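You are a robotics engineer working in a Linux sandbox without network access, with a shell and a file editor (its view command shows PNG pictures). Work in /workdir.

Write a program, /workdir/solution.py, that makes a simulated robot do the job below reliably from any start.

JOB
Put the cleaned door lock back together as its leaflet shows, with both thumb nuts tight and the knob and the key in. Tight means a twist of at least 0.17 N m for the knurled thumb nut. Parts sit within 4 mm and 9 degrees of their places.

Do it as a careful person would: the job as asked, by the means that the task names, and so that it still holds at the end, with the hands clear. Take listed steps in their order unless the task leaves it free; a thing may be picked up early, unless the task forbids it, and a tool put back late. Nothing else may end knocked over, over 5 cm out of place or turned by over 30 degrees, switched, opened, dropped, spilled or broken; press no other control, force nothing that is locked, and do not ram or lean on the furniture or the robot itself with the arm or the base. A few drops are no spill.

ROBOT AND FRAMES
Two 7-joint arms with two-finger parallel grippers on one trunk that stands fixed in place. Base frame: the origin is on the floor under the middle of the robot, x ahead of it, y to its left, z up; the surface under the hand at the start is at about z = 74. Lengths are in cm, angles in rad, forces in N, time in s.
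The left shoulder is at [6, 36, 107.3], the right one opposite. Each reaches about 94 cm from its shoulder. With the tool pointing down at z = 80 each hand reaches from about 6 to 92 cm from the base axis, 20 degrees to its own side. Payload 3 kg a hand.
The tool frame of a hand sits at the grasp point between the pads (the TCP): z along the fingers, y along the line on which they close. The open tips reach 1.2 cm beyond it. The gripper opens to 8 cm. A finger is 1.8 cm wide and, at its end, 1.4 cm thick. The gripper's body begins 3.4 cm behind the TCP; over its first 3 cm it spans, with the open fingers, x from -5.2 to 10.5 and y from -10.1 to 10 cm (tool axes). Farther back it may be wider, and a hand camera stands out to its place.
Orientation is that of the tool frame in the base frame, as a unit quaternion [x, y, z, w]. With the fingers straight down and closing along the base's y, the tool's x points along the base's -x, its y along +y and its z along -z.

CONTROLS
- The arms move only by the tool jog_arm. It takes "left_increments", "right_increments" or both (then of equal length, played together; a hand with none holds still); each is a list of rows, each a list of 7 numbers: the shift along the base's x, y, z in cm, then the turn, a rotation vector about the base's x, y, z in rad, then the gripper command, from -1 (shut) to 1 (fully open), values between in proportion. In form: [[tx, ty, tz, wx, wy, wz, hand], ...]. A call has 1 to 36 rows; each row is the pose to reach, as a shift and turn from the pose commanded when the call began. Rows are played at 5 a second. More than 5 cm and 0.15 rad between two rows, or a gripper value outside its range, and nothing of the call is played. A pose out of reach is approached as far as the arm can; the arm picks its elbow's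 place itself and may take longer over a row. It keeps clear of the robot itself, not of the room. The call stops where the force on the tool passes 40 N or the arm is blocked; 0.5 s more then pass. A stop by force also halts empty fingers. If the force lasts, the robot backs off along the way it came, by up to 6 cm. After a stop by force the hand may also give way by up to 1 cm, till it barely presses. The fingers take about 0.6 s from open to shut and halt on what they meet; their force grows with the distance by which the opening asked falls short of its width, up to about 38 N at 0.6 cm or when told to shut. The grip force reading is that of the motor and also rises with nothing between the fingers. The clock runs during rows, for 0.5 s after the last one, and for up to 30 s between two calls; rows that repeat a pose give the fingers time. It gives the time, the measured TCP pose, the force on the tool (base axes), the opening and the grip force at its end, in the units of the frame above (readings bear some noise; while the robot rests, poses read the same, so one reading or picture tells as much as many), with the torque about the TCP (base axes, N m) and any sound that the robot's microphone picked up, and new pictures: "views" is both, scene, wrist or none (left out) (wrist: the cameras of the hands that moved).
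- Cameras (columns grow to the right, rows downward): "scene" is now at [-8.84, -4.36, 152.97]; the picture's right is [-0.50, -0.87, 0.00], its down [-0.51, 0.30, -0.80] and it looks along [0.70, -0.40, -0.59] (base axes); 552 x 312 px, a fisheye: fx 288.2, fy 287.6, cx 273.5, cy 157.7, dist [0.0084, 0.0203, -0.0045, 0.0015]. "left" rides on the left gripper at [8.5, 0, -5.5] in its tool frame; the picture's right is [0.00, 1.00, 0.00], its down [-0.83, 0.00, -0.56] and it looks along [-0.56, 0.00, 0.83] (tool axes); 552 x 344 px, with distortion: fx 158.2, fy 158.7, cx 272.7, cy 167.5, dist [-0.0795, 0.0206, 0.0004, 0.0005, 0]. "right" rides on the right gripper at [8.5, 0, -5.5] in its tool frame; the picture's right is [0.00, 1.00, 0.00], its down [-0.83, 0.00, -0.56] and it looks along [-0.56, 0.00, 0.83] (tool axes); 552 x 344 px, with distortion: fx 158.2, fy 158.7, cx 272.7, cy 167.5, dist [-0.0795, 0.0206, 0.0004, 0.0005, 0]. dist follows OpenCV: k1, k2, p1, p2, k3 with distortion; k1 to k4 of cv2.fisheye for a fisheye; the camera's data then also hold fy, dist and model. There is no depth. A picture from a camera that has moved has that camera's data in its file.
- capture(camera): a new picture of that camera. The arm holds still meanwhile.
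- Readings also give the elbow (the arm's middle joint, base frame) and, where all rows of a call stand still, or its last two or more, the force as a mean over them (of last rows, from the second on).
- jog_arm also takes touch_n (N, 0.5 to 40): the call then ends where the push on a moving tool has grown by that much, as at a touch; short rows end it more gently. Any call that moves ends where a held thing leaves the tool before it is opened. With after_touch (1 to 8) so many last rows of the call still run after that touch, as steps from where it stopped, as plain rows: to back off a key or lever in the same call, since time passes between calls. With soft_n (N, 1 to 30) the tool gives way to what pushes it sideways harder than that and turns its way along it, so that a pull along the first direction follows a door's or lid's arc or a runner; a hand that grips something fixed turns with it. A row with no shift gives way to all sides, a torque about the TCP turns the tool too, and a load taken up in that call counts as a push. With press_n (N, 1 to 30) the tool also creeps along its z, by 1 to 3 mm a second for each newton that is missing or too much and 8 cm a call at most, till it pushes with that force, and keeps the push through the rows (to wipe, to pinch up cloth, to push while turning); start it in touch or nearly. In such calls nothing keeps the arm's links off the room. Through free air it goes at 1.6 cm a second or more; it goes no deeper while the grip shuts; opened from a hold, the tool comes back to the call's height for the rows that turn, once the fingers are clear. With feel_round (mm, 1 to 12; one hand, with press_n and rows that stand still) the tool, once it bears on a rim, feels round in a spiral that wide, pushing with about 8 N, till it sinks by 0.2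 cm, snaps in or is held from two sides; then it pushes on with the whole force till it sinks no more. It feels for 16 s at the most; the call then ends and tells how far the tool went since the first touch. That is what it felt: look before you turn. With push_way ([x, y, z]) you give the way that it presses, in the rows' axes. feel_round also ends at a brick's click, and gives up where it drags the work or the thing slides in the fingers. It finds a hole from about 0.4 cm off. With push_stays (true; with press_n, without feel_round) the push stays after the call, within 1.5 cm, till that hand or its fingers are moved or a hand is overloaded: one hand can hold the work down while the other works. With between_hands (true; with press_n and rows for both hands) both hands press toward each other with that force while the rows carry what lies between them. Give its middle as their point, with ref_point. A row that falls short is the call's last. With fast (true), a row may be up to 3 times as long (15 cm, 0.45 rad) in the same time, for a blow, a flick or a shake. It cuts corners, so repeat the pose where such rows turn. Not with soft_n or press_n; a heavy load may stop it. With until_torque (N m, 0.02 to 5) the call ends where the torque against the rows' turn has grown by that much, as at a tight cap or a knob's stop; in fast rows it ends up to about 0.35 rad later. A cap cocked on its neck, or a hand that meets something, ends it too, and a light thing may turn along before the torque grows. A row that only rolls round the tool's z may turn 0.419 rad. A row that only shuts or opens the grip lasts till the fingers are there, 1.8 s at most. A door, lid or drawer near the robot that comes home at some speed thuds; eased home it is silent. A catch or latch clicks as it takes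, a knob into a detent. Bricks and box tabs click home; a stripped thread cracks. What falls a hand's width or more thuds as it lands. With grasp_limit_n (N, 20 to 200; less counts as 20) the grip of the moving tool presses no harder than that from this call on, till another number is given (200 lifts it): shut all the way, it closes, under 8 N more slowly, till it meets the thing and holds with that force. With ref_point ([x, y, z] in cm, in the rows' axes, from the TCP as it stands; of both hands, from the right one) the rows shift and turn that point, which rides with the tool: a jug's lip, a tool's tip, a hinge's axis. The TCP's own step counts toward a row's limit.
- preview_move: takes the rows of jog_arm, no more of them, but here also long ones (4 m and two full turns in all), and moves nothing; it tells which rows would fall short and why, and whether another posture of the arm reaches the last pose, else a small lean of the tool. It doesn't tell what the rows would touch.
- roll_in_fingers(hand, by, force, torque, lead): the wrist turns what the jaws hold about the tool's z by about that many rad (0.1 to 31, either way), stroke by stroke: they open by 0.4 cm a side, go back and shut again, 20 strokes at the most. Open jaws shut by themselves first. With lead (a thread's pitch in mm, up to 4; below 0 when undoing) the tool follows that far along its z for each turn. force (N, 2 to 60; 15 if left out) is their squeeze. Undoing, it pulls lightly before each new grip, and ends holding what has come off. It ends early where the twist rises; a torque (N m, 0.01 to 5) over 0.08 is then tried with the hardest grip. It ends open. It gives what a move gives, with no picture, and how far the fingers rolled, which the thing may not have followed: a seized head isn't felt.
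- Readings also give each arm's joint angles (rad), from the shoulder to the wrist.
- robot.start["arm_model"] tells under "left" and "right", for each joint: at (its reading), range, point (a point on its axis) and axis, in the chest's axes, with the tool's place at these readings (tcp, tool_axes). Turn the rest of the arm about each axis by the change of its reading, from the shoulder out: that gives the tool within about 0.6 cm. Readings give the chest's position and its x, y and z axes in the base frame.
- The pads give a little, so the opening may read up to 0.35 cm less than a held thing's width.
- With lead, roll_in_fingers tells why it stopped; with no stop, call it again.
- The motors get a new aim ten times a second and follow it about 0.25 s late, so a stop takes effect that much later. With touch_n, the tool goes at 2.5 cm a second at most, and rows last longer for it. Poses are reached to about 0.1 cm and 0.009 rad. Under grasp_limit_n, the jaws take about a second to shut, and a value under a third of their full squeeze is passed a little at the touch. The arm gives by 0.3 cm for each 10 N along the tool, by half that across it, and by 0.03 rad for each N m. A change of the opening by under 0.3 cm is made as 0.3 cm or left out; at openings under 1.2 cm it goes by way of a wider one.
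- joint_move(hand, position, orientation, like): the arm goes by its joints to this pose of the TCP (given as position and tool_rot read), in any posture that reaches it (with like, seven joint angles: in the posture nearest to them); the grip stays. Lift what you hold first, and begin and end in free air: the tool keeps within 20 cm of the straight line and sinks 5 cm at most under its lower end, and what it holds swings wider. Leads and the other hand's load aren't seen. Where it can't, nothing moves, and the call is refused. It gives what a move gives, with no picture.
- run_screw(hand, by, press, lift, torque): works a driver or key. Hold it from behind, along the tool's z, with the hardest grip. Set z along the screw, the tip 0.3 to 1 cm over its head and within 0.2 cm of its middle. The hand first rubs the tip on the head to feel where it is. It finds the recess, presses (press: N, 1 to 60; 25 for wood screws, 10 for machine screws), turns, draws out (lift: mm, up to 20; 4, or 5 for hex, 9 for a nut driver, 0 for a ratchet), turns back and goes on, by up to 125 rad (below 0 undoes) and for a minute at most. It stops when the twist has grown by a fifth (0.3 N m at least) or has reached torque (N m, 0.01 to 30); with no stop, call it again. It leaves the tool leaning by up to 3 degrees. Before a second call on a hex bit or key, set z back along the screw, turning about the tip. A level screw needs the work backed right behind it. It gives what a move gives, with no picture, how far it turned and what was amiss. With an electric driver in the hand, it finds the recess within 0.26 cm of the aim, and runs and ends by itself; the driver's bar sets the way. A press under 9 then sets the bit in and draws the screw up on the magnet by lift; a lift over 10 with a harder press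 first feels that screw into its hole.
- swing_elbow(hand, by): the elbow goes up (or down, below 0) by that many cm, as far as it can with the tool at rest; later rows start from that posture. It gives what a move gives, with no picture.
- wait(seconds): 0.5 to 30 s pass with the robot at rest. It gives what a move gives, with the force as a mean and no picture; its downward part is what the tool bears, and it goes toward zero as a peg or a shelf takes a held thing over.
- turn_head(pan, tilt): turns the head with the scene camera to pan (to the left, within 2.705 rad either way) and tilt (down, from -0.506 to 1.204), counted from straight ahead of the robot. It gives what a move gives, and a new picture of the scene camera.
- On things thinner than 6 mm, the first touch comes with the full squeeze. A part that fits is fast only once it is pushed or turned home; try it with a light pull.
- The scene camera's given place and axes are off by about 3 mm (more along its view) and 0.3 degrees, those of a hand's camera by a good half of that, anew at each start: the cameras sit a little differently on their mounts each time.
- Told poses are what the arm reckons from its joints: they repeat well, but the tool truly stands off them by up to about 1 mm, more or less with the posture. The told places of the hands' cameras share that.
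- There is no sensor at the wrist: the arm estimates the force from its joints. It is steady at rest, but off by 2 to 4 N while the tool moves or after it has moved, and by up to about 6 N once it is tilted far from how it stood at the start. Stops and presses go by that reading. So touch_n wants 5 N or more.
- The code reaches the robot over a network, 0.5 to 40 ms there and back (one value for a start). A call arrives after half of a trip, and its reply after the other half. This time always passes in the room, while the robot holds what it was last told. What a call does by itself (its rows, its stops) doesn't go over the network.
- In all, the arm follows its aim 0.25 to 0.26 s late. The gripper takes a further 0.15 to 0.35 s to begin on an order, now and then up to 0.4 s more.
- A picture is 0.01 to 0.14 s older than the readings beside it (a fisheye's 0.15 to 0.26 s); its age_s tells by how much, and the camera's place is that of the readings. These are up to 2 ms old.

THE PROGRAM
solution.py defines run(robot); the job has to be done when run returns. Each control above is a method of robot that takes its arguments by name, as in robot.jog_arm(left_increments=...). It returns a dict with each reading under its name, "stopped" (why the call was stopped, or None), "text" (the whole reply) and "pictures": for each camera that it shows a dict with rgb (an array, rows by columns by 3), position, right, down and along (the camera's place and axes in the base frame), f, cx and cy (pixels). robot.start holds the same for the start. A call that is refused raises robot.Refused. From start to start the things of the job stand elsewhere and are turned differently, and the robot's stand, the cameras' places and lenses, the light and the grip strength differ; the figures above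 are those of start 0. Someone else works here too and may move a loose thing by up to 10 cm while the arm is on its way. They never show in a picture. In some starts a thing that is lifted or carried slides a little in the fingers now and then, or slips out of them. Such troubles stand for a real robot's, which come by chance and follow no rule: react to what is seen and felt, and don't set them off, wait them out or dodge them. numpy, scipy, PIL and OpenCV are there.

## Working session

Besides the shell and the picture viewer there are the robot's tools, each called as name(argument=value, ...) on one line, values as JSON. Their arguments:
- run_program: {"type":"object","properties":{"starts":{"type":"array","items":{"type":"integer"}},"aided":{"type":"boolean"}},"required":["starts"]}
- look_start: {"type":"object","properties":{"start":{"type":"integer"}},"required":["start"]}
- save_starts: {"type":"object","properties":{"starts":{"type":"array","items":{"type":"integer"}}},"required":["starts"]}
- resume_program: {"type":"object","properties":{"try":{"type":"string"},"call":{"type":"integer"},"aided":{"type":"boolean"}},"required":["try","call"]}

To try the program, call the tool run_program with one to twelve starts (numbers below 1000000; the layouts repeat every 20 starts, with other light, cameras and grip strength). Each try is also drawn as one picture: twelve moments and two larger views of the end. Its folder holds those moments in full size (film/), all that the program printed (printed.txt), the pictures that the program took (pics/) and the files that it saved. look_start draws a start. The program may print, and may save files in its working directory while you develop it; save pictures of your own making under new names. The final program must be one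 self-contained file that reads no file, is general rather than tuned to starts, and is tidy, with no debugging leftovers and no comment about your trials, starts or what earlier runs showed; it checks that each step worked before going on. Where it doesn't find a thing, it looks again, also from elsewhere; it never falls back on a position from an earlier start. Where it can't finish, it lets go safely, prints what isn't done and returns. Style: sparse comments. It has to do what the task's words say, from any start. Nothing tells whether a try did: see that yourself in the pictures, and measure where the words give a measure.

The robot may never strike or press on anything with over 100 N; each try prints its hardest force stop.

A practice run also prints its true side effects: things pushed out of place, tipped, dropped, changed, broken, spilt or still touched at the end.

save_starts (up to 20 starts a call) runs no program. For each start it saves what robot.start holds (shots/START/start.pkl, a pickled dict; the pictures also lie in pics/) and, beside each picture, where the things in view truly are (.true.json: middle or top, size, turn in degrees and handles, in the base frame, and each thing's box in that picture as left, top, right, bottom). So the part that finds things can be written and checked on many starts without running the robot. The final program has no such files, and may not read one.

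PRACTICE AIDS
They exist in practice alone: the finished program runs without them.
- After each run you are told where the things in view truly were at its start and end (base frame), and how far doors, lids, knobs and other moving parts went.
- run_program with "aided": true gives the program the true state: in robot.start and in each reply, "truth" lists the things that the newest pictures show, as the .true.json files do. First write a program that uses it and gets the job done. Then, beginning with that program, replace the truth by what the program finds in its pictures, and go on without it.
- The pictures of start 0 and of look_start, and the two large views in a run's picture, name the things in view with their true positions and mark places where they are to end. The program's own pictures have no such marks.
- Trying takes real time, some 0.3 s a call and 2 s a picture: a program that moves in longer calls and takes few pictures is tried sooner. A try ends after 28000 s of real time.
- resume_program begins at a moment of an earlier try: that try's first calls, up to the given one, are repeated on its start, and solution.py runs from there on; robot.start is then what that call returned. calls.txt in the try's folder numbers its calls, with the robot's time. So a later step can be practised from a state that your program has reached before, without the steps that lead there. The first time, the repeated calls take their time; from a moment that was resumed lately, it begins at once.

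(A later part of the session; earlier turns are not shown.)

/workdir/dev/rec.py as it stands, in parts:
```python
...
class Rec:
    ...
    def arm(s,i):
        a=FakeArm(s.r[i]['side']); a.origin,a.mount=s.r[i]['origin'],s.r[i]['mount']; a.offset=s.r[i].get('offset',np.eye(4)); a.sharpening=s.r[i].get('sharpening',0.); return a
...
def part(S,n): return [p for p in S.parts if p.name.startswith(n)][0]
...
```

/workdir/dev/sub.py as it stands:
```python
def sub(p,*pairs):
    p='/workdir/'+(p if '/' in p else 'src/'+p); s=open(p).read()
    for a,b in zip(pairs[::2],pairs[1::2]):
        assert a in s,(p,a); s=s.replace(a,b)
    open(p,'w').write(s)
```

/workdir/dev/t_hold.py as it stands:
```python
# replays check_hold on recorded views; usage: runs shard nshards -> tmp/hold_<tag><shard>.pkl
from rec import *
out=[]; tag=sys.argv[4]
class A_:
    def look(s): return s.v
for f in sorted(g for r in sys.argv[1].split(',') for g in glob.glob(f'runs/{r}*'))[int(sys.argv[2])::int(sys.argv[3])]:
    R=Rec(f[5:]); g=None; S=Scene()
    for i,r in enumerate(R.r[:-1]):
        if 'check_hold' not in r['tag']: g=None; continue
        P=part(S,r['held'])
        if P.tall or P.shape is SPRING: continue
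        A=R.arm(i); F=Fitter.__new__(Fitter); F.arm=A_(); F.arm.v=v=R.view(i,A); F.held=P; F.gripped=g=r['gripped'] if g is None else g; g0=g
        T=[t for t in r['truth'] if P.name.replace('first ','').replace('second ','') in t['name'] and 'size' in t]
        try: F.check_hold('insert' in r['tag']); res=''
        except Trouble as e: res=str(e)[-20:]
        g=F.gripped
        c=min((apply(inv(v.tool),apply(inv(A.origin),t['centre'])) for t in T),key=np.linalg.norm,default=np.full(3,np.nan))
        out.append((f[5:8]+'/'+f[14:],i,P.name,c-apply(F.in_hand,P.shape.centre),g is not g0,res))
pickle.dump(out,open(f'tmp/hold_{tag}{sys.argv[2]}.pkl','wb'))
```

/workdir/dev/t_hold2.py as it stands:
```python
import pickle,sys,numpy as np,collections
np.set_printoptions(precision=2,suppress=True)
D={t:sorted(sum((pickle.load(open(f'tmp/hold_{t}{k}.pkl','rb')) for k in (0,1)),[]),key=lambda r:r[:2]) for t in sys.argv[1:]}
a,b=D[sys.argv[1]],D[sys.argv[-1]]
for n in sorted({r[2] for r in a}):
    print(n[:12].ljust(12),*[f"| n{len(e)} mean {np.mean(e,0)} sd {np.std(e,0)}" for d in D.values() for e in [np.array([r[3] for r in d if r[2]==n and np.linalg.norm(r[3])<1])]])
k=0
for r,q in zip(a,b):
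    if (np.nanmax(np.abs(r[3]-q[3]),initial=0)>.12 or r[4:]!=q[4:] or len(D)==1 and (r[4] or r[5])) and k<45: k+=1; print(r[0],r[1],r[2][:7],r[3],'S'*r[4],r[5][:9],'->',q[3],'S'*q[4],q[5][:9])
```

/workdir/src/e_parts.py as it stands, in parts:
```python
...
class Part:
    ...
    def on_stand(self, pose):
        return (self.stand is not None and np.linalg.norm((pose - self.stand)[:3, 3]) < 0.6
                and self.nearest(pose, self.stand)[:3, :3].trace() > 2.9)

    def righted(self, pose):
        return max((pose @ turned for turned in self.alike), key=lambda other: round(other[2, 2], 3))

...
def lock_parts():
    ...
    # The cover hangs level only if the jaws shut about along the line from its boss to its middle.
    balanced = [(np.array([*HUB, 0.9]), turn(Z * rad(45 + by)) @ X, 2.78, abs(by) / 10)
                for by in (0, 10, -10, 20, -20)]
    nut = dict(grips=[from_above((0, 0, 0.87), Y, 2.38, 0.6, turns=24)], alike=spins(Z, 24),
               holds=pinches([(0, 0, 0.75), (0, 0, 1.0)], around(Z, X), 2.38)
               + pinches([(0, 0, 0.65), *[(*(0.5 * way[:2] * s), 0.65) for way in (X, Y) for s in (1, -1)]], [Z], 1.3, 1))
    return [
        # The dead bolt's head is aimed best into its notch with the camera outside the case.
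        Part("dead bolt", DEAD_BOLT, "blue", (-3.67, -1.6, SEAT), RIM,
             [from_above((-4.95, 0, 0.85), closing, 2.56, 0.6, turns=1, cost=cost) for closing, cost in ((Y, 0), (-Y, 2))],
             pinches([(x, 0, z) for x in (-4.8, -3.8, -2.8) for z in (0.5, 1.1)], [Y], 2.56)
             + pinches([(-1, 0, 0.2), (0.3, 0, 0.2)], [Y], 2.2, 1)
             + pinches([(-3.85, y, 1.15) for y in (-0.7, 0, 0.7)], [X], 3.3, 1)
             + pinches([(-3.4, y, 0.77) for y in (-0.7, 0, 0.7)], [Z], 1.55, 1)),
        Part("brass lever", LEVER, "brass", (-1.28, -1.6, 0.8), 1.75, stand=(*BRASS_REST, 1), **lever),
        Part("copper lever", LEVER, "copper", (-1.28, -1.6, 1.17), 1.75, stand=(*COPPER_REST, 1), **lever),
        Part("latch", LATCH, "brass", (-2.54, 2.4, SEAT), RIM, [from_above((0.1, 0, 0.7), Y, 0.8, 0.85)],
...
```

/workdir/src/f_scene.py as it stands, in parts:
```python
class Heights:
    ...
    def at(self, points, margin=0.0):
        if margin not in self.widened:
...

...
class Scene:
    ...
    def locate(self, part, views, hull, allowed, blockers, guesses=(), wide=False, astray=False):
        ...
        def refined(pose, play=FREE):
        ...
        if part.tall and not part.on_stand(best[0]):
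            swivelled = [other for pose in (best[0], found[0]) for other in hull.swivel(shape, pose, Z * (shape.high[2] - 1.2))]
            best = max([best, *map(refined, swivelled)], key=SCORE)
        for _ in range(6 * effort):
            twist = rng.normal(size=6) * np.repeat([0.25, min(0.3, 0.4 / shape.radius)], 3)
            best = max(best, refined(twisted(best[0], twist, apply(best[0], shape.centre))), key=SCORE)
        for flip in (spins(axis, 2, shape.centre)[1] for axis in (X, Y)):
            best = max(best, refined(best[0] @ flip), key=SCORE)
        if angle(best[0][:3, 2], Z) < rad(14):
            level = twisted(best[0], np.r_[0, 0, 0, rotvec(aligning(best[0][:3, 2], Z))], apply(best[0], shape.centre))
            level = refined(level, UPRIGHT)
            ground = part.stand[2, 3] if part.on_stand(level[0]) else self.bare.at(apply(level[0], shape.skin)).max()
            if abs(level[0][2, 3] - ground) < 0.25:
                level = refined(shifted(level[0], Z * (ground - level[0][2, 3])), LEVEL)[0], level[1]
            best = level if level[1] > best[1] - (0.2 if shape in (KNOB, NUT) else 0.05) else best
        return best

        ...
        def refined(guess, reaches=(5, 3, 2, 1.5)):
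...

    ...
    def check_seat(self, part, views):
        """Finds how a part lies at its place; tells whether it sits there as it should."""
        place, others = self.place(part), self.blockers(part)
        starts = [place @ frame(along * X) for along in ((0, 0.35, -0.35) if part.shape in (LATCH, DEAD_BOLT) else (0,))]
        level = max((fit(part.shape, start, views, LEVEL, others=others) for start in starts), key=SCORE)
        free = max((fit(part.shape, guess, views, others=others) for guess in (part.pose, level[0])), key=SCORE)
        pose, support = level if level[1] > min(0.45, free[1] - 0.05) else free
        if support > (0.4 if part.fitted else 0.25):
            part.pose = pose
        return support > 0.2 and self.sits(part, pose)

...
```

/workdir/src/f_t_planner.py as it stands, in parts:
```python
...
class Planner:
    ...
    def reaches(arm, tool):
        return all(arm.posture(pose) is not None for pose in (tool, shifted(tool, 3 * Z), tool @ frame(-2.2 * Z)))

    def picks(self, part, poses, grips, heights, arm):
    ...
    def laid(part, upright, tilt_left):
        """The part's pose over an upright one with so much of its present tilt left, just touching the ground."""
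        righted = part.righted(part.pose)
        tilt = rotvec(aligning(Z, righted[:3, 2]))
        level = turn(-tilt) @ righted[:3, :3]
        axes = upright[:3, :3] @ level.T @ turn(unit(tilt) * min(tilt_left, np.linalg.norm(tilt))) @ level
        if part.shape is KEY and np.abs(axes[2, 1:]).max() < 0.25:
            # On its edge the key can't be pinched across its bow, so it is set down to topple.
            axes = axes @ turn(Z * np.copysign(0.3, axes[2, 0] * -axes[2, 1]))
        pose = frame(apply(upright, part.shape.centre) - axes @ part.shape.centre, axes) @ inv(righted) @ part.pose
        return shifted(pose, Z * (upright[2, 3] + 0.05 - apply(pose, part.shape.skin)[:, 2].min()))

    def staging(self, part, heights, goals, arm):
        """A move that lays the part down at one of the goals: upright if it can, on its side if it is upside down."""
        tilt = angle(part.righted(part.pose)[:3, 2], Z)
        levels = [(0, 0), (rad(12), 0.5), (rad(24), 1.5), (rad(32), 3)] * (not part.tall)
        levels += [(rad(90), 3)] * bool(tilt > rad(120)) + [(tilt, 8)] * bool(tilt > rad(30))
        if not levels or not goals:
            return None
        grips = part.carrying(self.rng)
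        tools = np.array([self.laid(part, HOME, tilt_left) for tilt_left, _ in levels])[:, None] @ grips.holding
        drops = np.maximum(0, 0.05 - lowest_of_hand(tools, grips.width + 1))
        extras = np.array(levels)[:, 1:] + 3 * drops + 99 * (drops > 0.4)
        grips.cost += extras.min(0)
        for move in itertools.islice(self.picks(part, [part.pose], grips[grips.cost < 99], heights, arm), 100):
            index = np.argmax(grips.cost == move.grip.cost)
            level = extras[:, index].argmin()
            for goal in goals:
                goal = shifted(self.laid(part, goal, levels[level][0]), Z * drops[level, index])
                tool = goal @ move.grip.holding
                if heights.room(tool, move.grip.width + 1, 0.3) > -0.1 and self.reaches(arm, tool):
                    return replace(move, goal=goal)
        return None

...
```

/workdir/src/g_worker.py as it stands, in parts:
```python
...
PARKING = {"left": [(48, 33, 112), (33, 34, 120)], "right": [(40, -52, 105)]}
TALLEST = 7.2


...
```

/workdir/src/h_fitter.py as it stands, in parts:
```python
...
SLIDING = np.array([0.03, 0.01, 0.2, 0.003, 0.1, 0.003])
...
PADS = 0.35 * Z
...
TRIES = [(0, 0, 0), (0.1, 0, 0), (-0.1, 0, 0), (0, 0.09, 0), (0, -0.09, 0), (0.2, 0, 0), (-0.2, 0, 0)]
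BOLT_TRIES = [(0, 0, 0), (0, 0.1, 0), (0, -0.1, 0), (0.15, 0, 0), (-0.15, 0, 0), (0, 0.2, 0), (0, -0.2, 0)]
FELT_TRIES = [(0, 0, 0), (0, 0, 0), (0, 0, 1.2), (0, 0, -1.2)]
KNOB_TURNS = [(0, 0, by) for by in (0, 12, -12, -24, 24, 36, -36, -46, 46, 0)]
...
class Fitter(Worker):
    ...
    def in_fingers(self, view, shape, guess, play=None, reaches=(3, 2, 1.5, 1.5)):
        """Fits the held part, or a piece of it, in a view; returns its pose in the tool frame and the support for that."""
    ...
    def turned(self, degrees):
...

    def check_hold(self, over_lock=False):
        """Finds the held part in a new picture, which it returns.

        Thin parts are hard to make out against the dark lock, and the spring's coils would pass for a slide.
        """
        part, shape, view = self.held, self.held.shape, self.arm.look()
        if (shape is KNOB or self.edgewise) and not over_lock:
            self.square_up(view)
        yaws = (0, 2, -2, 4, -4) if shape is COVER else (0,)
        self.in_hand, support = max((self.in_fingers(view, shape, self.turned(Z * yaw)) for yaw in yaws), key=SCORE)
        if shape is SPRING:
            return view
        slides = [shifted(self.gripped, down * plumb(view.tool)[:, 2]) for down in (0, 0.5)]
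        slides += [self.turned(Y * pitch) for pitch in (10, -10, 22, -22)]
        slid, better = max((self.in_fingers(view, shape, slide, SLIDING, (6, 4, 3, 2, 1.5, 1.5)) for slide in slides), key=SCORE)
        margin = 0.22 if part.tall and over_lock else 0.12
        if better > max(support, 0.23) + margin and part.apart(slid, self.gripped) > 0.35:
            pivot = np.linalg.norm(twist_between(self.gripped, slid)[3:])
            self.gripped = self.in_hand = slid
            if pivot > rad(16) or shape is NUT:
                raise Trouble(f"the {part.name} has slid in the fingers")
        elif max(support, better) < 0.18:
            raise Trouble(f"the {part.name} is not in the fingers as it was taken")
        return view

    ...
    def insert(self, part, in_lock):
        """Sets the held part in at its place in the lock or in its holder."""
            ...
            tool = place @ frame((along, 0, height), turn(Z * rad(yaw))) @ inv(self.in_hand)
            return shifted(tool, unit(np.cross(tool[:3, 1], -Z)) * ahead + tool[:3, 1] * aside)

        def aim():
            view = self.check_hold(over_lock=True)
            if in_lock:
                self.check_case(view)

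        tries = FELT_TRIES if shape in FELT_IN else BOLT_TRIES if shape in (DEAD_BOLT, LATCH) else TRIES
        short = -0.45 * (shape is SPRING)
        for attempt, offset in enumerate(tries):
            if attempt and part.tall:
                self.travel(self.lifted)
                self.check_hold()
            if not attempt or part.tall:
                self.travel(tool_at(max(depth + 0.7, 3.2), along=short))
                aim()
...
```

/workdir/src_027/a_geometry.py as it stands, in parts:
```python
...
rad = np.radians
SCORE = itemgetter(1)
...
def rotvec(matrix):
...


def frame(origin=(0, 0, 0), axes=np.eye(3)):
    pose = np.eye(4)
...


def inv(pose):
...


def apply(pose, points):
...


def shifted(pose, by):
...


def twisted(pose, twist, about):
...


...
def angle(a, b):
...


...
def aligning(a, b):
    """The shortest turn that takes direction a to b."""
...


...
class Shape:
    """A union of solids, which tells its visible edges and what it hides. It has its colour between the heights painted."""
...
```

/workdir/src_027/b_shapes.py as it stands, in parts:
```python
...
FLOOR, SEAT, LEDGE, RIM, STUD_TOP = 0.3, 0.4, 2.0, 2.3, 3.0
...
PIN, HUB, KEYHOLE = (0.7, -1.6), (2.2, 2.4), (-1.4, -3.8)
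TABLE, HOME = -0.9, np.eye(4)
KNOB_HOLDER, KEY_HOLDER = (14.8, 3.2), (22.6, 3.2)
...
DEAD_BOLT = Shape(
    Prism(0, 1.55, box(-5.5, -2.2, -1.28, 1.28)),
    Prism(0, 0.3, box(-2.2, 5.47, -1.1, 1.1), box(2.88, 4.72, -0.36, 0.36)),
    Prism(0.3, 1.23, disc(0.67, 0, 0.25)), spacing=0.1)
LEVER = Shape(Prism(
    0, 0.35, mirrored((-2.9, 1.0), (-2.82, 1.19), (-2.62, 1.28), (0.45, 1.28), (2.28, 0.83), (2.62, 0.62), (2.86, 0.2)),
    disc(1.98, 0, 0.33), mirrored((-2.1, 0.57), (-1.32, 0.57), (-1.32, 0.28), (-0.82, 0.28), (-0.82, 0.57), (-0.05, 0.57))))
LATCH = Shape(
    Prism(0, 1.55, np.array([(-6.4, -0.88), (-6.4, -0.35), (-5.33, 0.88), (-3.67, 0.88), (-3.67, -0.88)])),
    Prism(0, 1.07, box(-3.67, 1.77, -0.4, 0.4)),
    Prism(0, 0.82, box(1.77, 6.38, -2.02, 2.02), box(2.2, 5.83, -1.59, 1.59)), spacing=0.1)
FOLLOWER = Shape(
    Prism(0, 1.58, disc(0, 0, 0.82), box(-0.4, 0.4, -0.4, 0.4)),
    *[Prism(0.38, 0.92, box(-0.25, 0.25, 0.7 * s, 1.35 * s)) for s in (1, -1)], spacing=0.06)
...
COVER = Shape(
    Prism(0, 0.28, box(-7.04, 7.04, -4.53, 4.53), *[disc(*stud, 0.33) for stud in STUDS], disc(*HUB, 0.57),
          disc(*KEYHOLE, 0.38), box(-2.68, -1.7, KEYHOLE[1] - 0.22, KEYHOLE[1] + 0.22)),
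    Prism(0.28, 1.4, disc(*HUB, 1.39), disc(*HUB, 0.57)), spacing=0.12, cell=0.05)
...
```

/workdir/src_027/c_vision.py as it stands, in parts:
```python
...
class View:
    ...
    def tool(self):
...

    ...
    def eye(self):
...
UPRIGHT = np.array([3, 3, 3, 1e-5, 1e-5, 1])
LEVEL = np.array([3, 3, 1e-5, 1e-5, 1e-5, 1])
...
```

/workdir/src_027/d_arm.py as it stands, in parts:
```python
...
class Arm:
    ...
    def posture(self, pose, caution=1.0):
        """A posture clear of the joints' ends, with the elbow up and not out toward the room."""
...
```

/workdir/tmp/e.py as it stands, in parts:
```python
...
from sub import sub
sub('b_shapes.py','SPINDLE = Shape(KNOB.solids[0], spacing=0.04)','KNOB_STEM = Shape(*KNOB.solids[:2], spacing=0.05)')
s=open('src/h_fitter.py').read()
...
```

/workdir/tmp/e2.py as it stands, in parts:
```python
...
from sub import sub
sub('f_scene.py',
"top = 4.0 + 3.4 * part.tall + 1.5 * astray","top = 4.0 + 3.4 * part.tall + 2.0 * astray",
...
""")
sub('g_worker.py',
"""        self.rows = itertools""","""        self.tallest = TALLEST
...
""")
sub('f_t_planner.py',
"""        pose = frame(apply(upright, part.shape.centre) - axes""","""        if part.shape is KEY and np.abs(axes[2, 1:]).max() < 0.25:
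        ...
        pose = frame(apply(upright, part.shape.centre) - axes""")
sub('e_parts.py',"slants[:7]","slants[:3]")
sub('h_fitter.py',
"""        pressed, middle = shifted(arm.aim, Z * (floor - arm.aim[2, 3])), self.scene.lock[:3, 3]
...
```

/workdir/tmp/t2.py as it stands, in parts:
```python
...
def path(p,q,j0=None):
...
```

```bash
cd /workdir && cat > tmp/e3.py <<'E'
import sys; sys.path.insert(0,'dev')
from sub import sub
sub('h_fitter.py',
"""        yaws = (0, 2, -2, 4, -4) if shape is COVER else (0,)
        self.in_hand, support = max((self.in_fingers(view, shape, self.turned(Z * yaw)) for yaw in yaws), key=SCORE)
""","""        guesses = [self.turned(Z * yaw) for yaw in ((0, 2, -2, 4, -4) if shape is COVER else (0,))]
        if shape in (LATCH, DEAD_BOLT, LEVER, FOLLOWER):
            guesses += [shifted(self.gripped, along * X) for along in (-0.24, -0.12, 0.12)]
        self.in_hand, support = max((self.in_fingers(view, shape, guess) for guess in guesses), key=SCORE)
""",
"""        slid, better = max((self.in_fingers(view, shape, slide, SLIDING, (6, 4, 3, 2, 1.5, 1.5)) for slide in slides), key=SCORE)
""","""        fits = [self.in_fingers(view, shape, slide, SLIDING, (6, 4, 3, 2, 1.5, 1.5)) for slide in slides]
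        slid, better = max(fits, key=SCORE)
""")
E
python tmp/e3.py; sed -i "s/F.gripped=g=r/F.in_hand=F.gripped=g=r/" dev/t_hold.py; (python dev/t_hold.py 024,025,028 0 2 b & python dev/t_hold.py 024,025,028 1 2 b; wait); python dev/t_hold2.py a b 2>&1 | grep -v Warn | cut -c1-150
```

```text
brass lever  | n86 mean [ 0.03 -0.02 -0.03] sd [0.07 0.06 0.05] | n86 mean [ 0.03 -0.02 -0.03] sd [0.08 0.06 0.05]
copper lever | n87 mean [ 0.01 -0.01 -0.04] sd [0.09 0.05 0.05] | n87 mean [ 0.02 -0.01 -0.03] sd [0.09 0.05 0.06]
cover        | n91 mean [-0.02 -0.02  0.01] sd [0.08 0.05 0.06] | n91 mean [-0.02 -0.02  0.01] sd [0.08 0.05 0.06]
dead bolt    | n134 mean [0.02 0.   0.01] sd [0.09 0.06 0.07] | n134 mean [0.01 0.   0.01] sd [0.1  0.06 0.07]
first nut    | n100 mean [-0.02 -0.02 -0.02] sd [0.08 0.05 0.05] | n100 mean [-0.02 -0.02 -0.02] sd [0.08 0.05 0.05]
follower     | n100 mean [-0.01 -0.02 -0.02] sd [0.09 0.05 0.05] | n100 mean [ 0.   -0.02 -0.02] sd [0.08 0.05 0.05]
latch        | n143 mean [-0.   -0.02 -0.  ] sd [0.1  0.06 0.12] | n143 mean [ 0.01 -0.02 -0.02] sd [0.09 0.06 0.09]
second nut   | n83 mean [ 0.   -0.03 -0.02] sd [0.09 0.06 0.05] | n83 mean [ 0.   -0.03 -0.02] sd [0.09 0.06 0.05]
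024/64 74 latch [-0.1   0.02 -0.39] S  -> [-0.08  0.02  0.01]  
024/65 51 latch [ 0.16 -0.01  0.01]   -> [0. 0. 0.]  
024/65 52 latch [ 0.09 -0.   -0.01]   -> [-0.05  0.   -0.  ]  
024/73 51 latch [ 0.13 -0.03 -0.06]   -> [-0.01 -0.02 -0.06]  
024/73 52 latch [ 0.17 -0.02 -0.04]   -> [ 0.03 -0.02 -0.04]  
024/73 53 latch [ 0.15  0.06 -0.09]   -> [ 0.    0.06 -0.09]  
024/76 21 dead bo [ 0.09  0.   -0.06]   -> [ 0.25  0.   -0.05]  
025/81 49 copper  [-0.03  0.04  0.01]   -> [0.14 0.05 0.01]  
025/82 82 followe [-0.16  0.01  0.04]   -> [0.06 0.01 0.04]  
025/82 89 followe [-0.05  0.08  0.03]   -> [0.14 0.08 0.03]  
028/131 50 dead bo [ 0.13 -0.05  0.  ]   -> [-0.01 -0.05  0.02]  
028/131 104 latch [ 0.17 -0.07 -0.03]   -> [-0.01 -0.07 -0.03]  
028/131 105 latch [ 0.14 -0.12 -0.  ]   -> [-0.01 -0.12 -0.  ]  
028/133 57 copper  [-0.05 -0.02 -0.03]   -> [ 0.08 -0.03 -0.03]  
028/136 32 brass l [ 0.05 -0.06 -0.09]   -> [-0.11 -0.05 -0.09]  
028/136 61 followe [-0.07 -0.   -0.12]   -> [ 0.11 -0.01 -0.12]  
028/137 41 copper  [0.1  0.01 0.01] S  -> [-0.07  0.02  0.17]  
028/137 42 copper  [ 0.11  0.04 -0.  ]   -> [-0.05  0.03  0.16]  
028/138 46 copper  [ 0.11 -0.1   0.04]   -> [-0.01 -0.1   0.04]  
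028/138 70 followe [-0.31 -0.05 -0.04] S  -> [ 0.03 -0.05 -0.08]  
028/138 71 followe [-0.36 -0.04 -0.01]   -> [-0.01 -0.04 -0.05]  
028/141 67 copper  [-0.01 -0.03 -0.02]   -> [ 0.14 -0.04 -0.02]  
028/141 68 copper  [-0.17 -0.02 -0.02]   -> [ 0.09 -0.02 -0.02]  
028/141 69 copper  [-0.18  0.01 -0.1 ]   -> [ 0.03  0.01 -0.1 ]  
028/141 77 latch [ 0.06 -0.01  0.01]   -> [ 0.23 -0.02 -0.03]  
028/141 84 latch [-0.14  0.01  0.28] S  -> [ 0.07  0.01 -0.02]  
028/141 85 latch [-0.22  0.06  0.33]   -> [-0.    0.03  0.03]  
028/141 86 latch [-0.16  0.    0.28]   -> [ 0.06 -0.04 -0.02]  
028/141 87 latch [-0.16  0.01  0.26]   -> [ 0.06 -0.06 -0.04]  
028/141 88 latch [-0.18  0.08  0.24]   -> [ 0.04  0.03 -0.06]  
028/141 89 latch [-0.18  0.    0.27]   -> [ 0.03 -0.05 -0.03]  
028/141 90 latch [-0.05  0.1   0.07] S  -> [-0.02  0.1  -0.01]  
028/145 21 dead bo [ 0.12  0.03 -0.09]   -> [-0.02  0.03 -0.08]  
028/145 22 dead bo [ 0.15 -0.03 -0.12]   -> [ 0.02 -0.03 -0.11]  
028/145 52 latch [-0.2  -0.15  0.29] S  -> [ 0.07 -0.14 -0.09]  
028/145 53 latch [-0.21 -0.14  0.27]   -> [ 0.05 -0.14 -0.11]  
028/145 54 latch [-0.26 -0.1   0.2 ]   -> [ 0.   -0.09 -0.18]  
028/145 55 latch [-0.24 -0.09  0.26]   -> [-0.21 -0.09  0.27] S 
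028/145 91 followe [-0.04 -0.06 -0.04]   -> [ 0.19 -0.06 -0.04]  
```

```bash
cd /workdir && python dev/tplan.py 20 21 22 23 24 25 26 27 28 29 > tmp/pa0.txt 2>&1 & cd /workdir; python dev/tplan.py 30 31 32 33 34 36 37 38 39 > tmp/pa1.txt 2>&1; wait; cat > tmp/e4.py <<'E'
import sys; sys.path.insert(0,'dev')
from sub import sub
sub('h_fitter.py',
"if shape in (LATCH, DEAD_BOLT, LEVER, FOLLOWER):","if shape in BOLTS:",
"""        slid, better = max(fits, key=SCORE)
""","""        risen = [(apply(inv(self.gripped), PADS) - apply(inv(pose), PADS))[2] < -0.2 for pose, _ in fits]
        slid, better = max(fits, key=SCORE)
""",
"""BOLT_TRIES = [(0, 0, 0), (0, 0.1, 0), (0, -0.1, 0), (0.15, 0, 0), (-0.15, 0, 0), (0, 0.2, 0), (0, -0.2, 0)]
""","""BOLT_TRIES = [(0, aside, 0) for aside in (0, 0.06, -0.06, 0.12, -0.12)] + [(0.15, 0.03, 0), (-0.15, -0.03, 0), (0, 0.18, 0), (0, -0.18, 0)]
""",
"BOLT_TRIES if shape in (DEAD_BOLT, LATCH) else","BOLT_TRIES if shape in BOLTS else")
sub('h_fitter.py',
"""        risen = [(apply(inv(self.gripped), PADS) - apply(inv(pose), PADS))[2] < -0.2 for pose, _ in fits]
        slid, better = max(fits, key=SCORE)
""","""        pinched = apply(inv(self.gripped), PADS)
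        slid, better = max([found for found in fits if apply(found[0], pinched)[2] > PADS[2] - 0.15], key=SCORE, default=(None, 0))
""")
sub('b_shapes.py',"FOLLOWER = Shape(","BOLTS = (DEAD_BOLT, LATCH)\nFOLLOWER = Shape(")
sub('f_scene.py',"if part.shape in (LATCH, DEAD_BOLT) else","if part.shape in BOLTS else",
"""        if angle(best[0][:3, 2], Z) < rad(14):
            level = twisted(best[0], np.r_[0, 0, 0, rotvec(aligning(best[0][:3, 2], Z))], apply(best[0], shape.centre))
            level = refined(level, UPRIGHT)
            ground = part.stand[2, 3] if part.on_stand(level[0]) else self.bare.at(apply(level[0], shape.skin)).max()
            if abs(level[0][2, 3] - ground) < 0.25:
                level = refined(shifted(level[0], Z * (ground - level[0][2, 3])), LEVEL)[0], level[1]
""","""        up = best[0][:3, 2] * np.sign(best[0][2, 2])
        if angle(up, Z) < rad(14):
            level = refined(twisted(best[0], np.r_[0, 0, 0, rotvec(aligning(up, Z))], apply(best[0], shape.centre)), UPRIGHT)
            ground = part.stand[2, 3] if part.on_stand(level[0]) else self.bare.at(apply(level[0], shape.skin)).max()
            afloat = apply(level[0], shape.corners)[:, 2].min() - ground
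            if abs(afloat) < 0.25:
                level = refined(shifted(level[0], -afloat * Z), LEVEL)[0], level[1]
""")
sub('e_parts.py','(-3.67, -1.6, SEAT)','(-3.67, -1.57, SEAT)')
sub('f_t_planner.py',
"""        return all(arm.posture(pose) is not None for pose in (tool, shifted(tool, 3 * Z), tool @ frame(-2.2 * Z)))
""","""        above = shifted(tool, Z * max(3, TALLEST + 1.5 - tool[2, 3]))
        return all(arm.posture(pose) is not None for pose in (above, tool, tool @ frame(-2.2 * Z)))
""",
"""        tilt = rotvec(aligning(Z, righted[:3, 2]))
""","""        tilt = np.pi * righted[:3, 0] if righted[2, 2] < -0.9999 else rotvec(aligning(Z, righted[:3, 2]))
""",
"""        levels += [(rad(90), 3)] * bool(tilt > rad(120)) + [(tilt, 8)] * bool(tilt > rad(30))
""","""        levels += [(rad(90), 3), (rad(100), 3.5), (rad(107), 5)] * bool(tilt > rad(120)) + [(tilt, 10)] * bool(tilt > rad(30))
""")
sub('g_worker.py',"""TALLEST = 7.2
""","")
sub('b_shapes.py',"TABLE, HOME = -0.9, np.eye(4)","TABLE, TALLEST, HOME = -0.9, 7.2, np.eye(4)")
E
python tmp/e4.py && python dev/build.py; python dev/tplan.py 20 21 22 23 24 25 26 27 28 29 > tmp/pb0.txt 2>&1 & python dev/tplan.py 30 31 32 33 34 36 37 38 39 > tmp/pb1.txt 2>&1; wait; for k in 0 1; do diff <(sed -E 's/ [0-9]+s$//; s/\[ +/[/g; s/ +/ /g' tmp/pa$k.txt) <(sed -E 's/ [0-9]+s$//; s/\[ +/[/g; s/ +/ /g' tmp/pb$k.txt) | grep "^[<>]" | sort -k2,2 -s | cut -c1-200; done
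```

```text
2042 lines
< 20 dea:1.6 bra cop lat:0.7 [r fol:0.2>[3. -14.]] fol spr cov fir [r secL18:0.8>[6. -11.]] sec key kno
> 20 dea:1.6 bra cop lat:0.7 [r folL11:0.5>[3. -14.]] fol spr cov fir [r secL18:0.8>[6. -11.]] sec key kno
< 22 [r kno>[15. 3.]] dea:1.5 bra:1.0 cop lat fol [r sprL7:2.6>[6. -14.]] spr:1.2 cov fir sec key kno
> 22 [r kno>[15. 3.]] dea:1.5 bra:1.0 cop lat fol [r sprL21:3.6>[6. -14.]] spr:1.2 cov fir sec key kno
< 25 dea:1.5 bra cop lat:0.8 [l fol~~L22:15.6>[6. -14.]t89] [r folL11:3.2>[6. -14.]t24] fol [r kno>[15. 3.]] spr:1.2 cov fir~:0.5 [r sec~L14:2.0>[6. -11.]] sec key kno
> 25 dea:1.5 bra cop lat:0.8 [l fol~~L22:17.6>[6. -14.]t89] [r folL11:3.2>[6. -14.]t24] fol [r kno>[15. 3.]] spr:1.2 cov fir~:0.5 [r sec~L14:2.0>[6. -11.]] sec key kno
< 26 dea:2.0 bra cop lat folL18:0.6 sprL24:0.8 cov fir [r secL10:0.3>[6. -14.]] sec key knoL24:3.4
> 26 dea:2.0 bra cop lat folL18:0.6 sprL24:0.8 cov fir [r secL14:0.5>[6. -14.]] sec key knoL24:3.4
< 28 dea:1.5 bra cop lat [r folL24:0.8>[6. -11.]] fol spr cov fir sec key [r kno:8.1>[-15. -2.]t69] knoL45:3.2
> 28 dea:1.5 bra cop lat [r folL24:0.8>[6. -11.]] fol spr cov fir sec key [r kno:10.1>[-15. -2.]t69] knoL45:3.2
< 29 dea:1.8 bra cop lat fol spr~~L5:2.0 cov fir sec key kno
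> 29 dea:1.8 bra cop lat fol [r sprL38:4.8>[-3. -14.]] spr cov fir sec key kno
< 30 dea:2.0 bra:1.1 cop:1.0 lat fol~:0.5 spr cov fir sec~~:1.8 key kno
> 30 dea:2.0 bra:1.1 [r cop:0.9>[-15. -14.]] cop~:2.2 lat fol~:0.5 spr cov fir sec~~:1.8 key kno
< 32 dea~~:3.3 bra:1.0 cop lat fol spr:1.2 cov [r firL14:0.5>[6. -11.]] fir [r secL9:0.3>[6. -14.]] sec key kno
> 32 dea~~:3.3 bra:1.0 cop lat fol spr:1.2 cov [r firL14:0.5>[6. -11.]] fir [r secL14:0.7>[6. -14.]] sec key kno
< 33 dea:2.0 bra cop lat:0.7 fol [r spr~~L4:5.0>[-21. -5.]] spr cov fir [r sec>[6. -14.]] sec key kno
> 33 dea:2.0 bra cop lat:0.7 fol [r spr~~L4:5.0>[-21. -5.]] spr cov fir [r secL7:0.2>[6. -14.]] sec key kno
< 34 [r kno>[15. 3.]] dea:1.9 bra:1.0 cop lat fol~~:2.5 [r spr~L10:1.3>[-0. -11.]] spr:1.2 cov [r firL12:1.0>[3. -14.]] fir sec key kno
> 34 [r kno>[15. 3.]] dea:1.9 bra:1.0 cop lat [r fol~L6:1.6>[3. -14.]] fol [r spr~L11:1.5>[0. -11.]] spr:1.2 cov [r firL13:1.1>[3. -14.]] fir sec key kno
< 36 dea:1.5 bra cop lat:0.9 folL38:1.3 [r spr~:3.3>[-15. -5.]] spr cov [r firL3:0.1>[6. -14.]] fir [r secL9:0.6>[3. -14.]] sec key kno
> 36 dea:1.5 bra cop lat:0.9 folL38:1.3 [r spr~:3.3>[-15. -5.]] spr cov [r firL15:0.6>[6. -14.]] fir [r secL9:0.6>[3. -14.]] sec key kno
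< 37 dea:1.5 bra cop lat fol spr:0.9 cov fir [r secL46:2.5>[-12. -14.]t12] sec key kno
> 37 dea:1.5 bra cop lat fol spr:0.9 cov fir [r secL12:2.7>[-12. -14.]t24] sec key kno
< 39 dea~:3.2 bra cop lat fol spr~:1.0 cov [r firL3:0.3>[6. -14.]] fir [r sec~L17:1.3>[6. -11.]] sec key kno
> 39 dea~:3.2 bra cop lat fol spr~:1.0 cov [r firL24:1.1>[6. -14.]] fir [r sec~L17:1.3>[6. -11.]] sec key kno
```

```bash
cd /workdir && ls && wc -l src/*.py
```

```text
dev
pics
runs
shots
solution.py
src
src_015
src_024
src_025
src_026
src_027
start0
tmp
   291 src/a_geometry.py
    63 src/b_shapes.py
   209 src/c_vision.py
    68 src/c_w_search.py
   195 src/d_arm.py
   145 src/e_parts.py
   256 src/f_scene.py
   214 src/f_t_planner.py
   169 src/g_worker.py
   432 src/h_fitter.py
  2042 total
```

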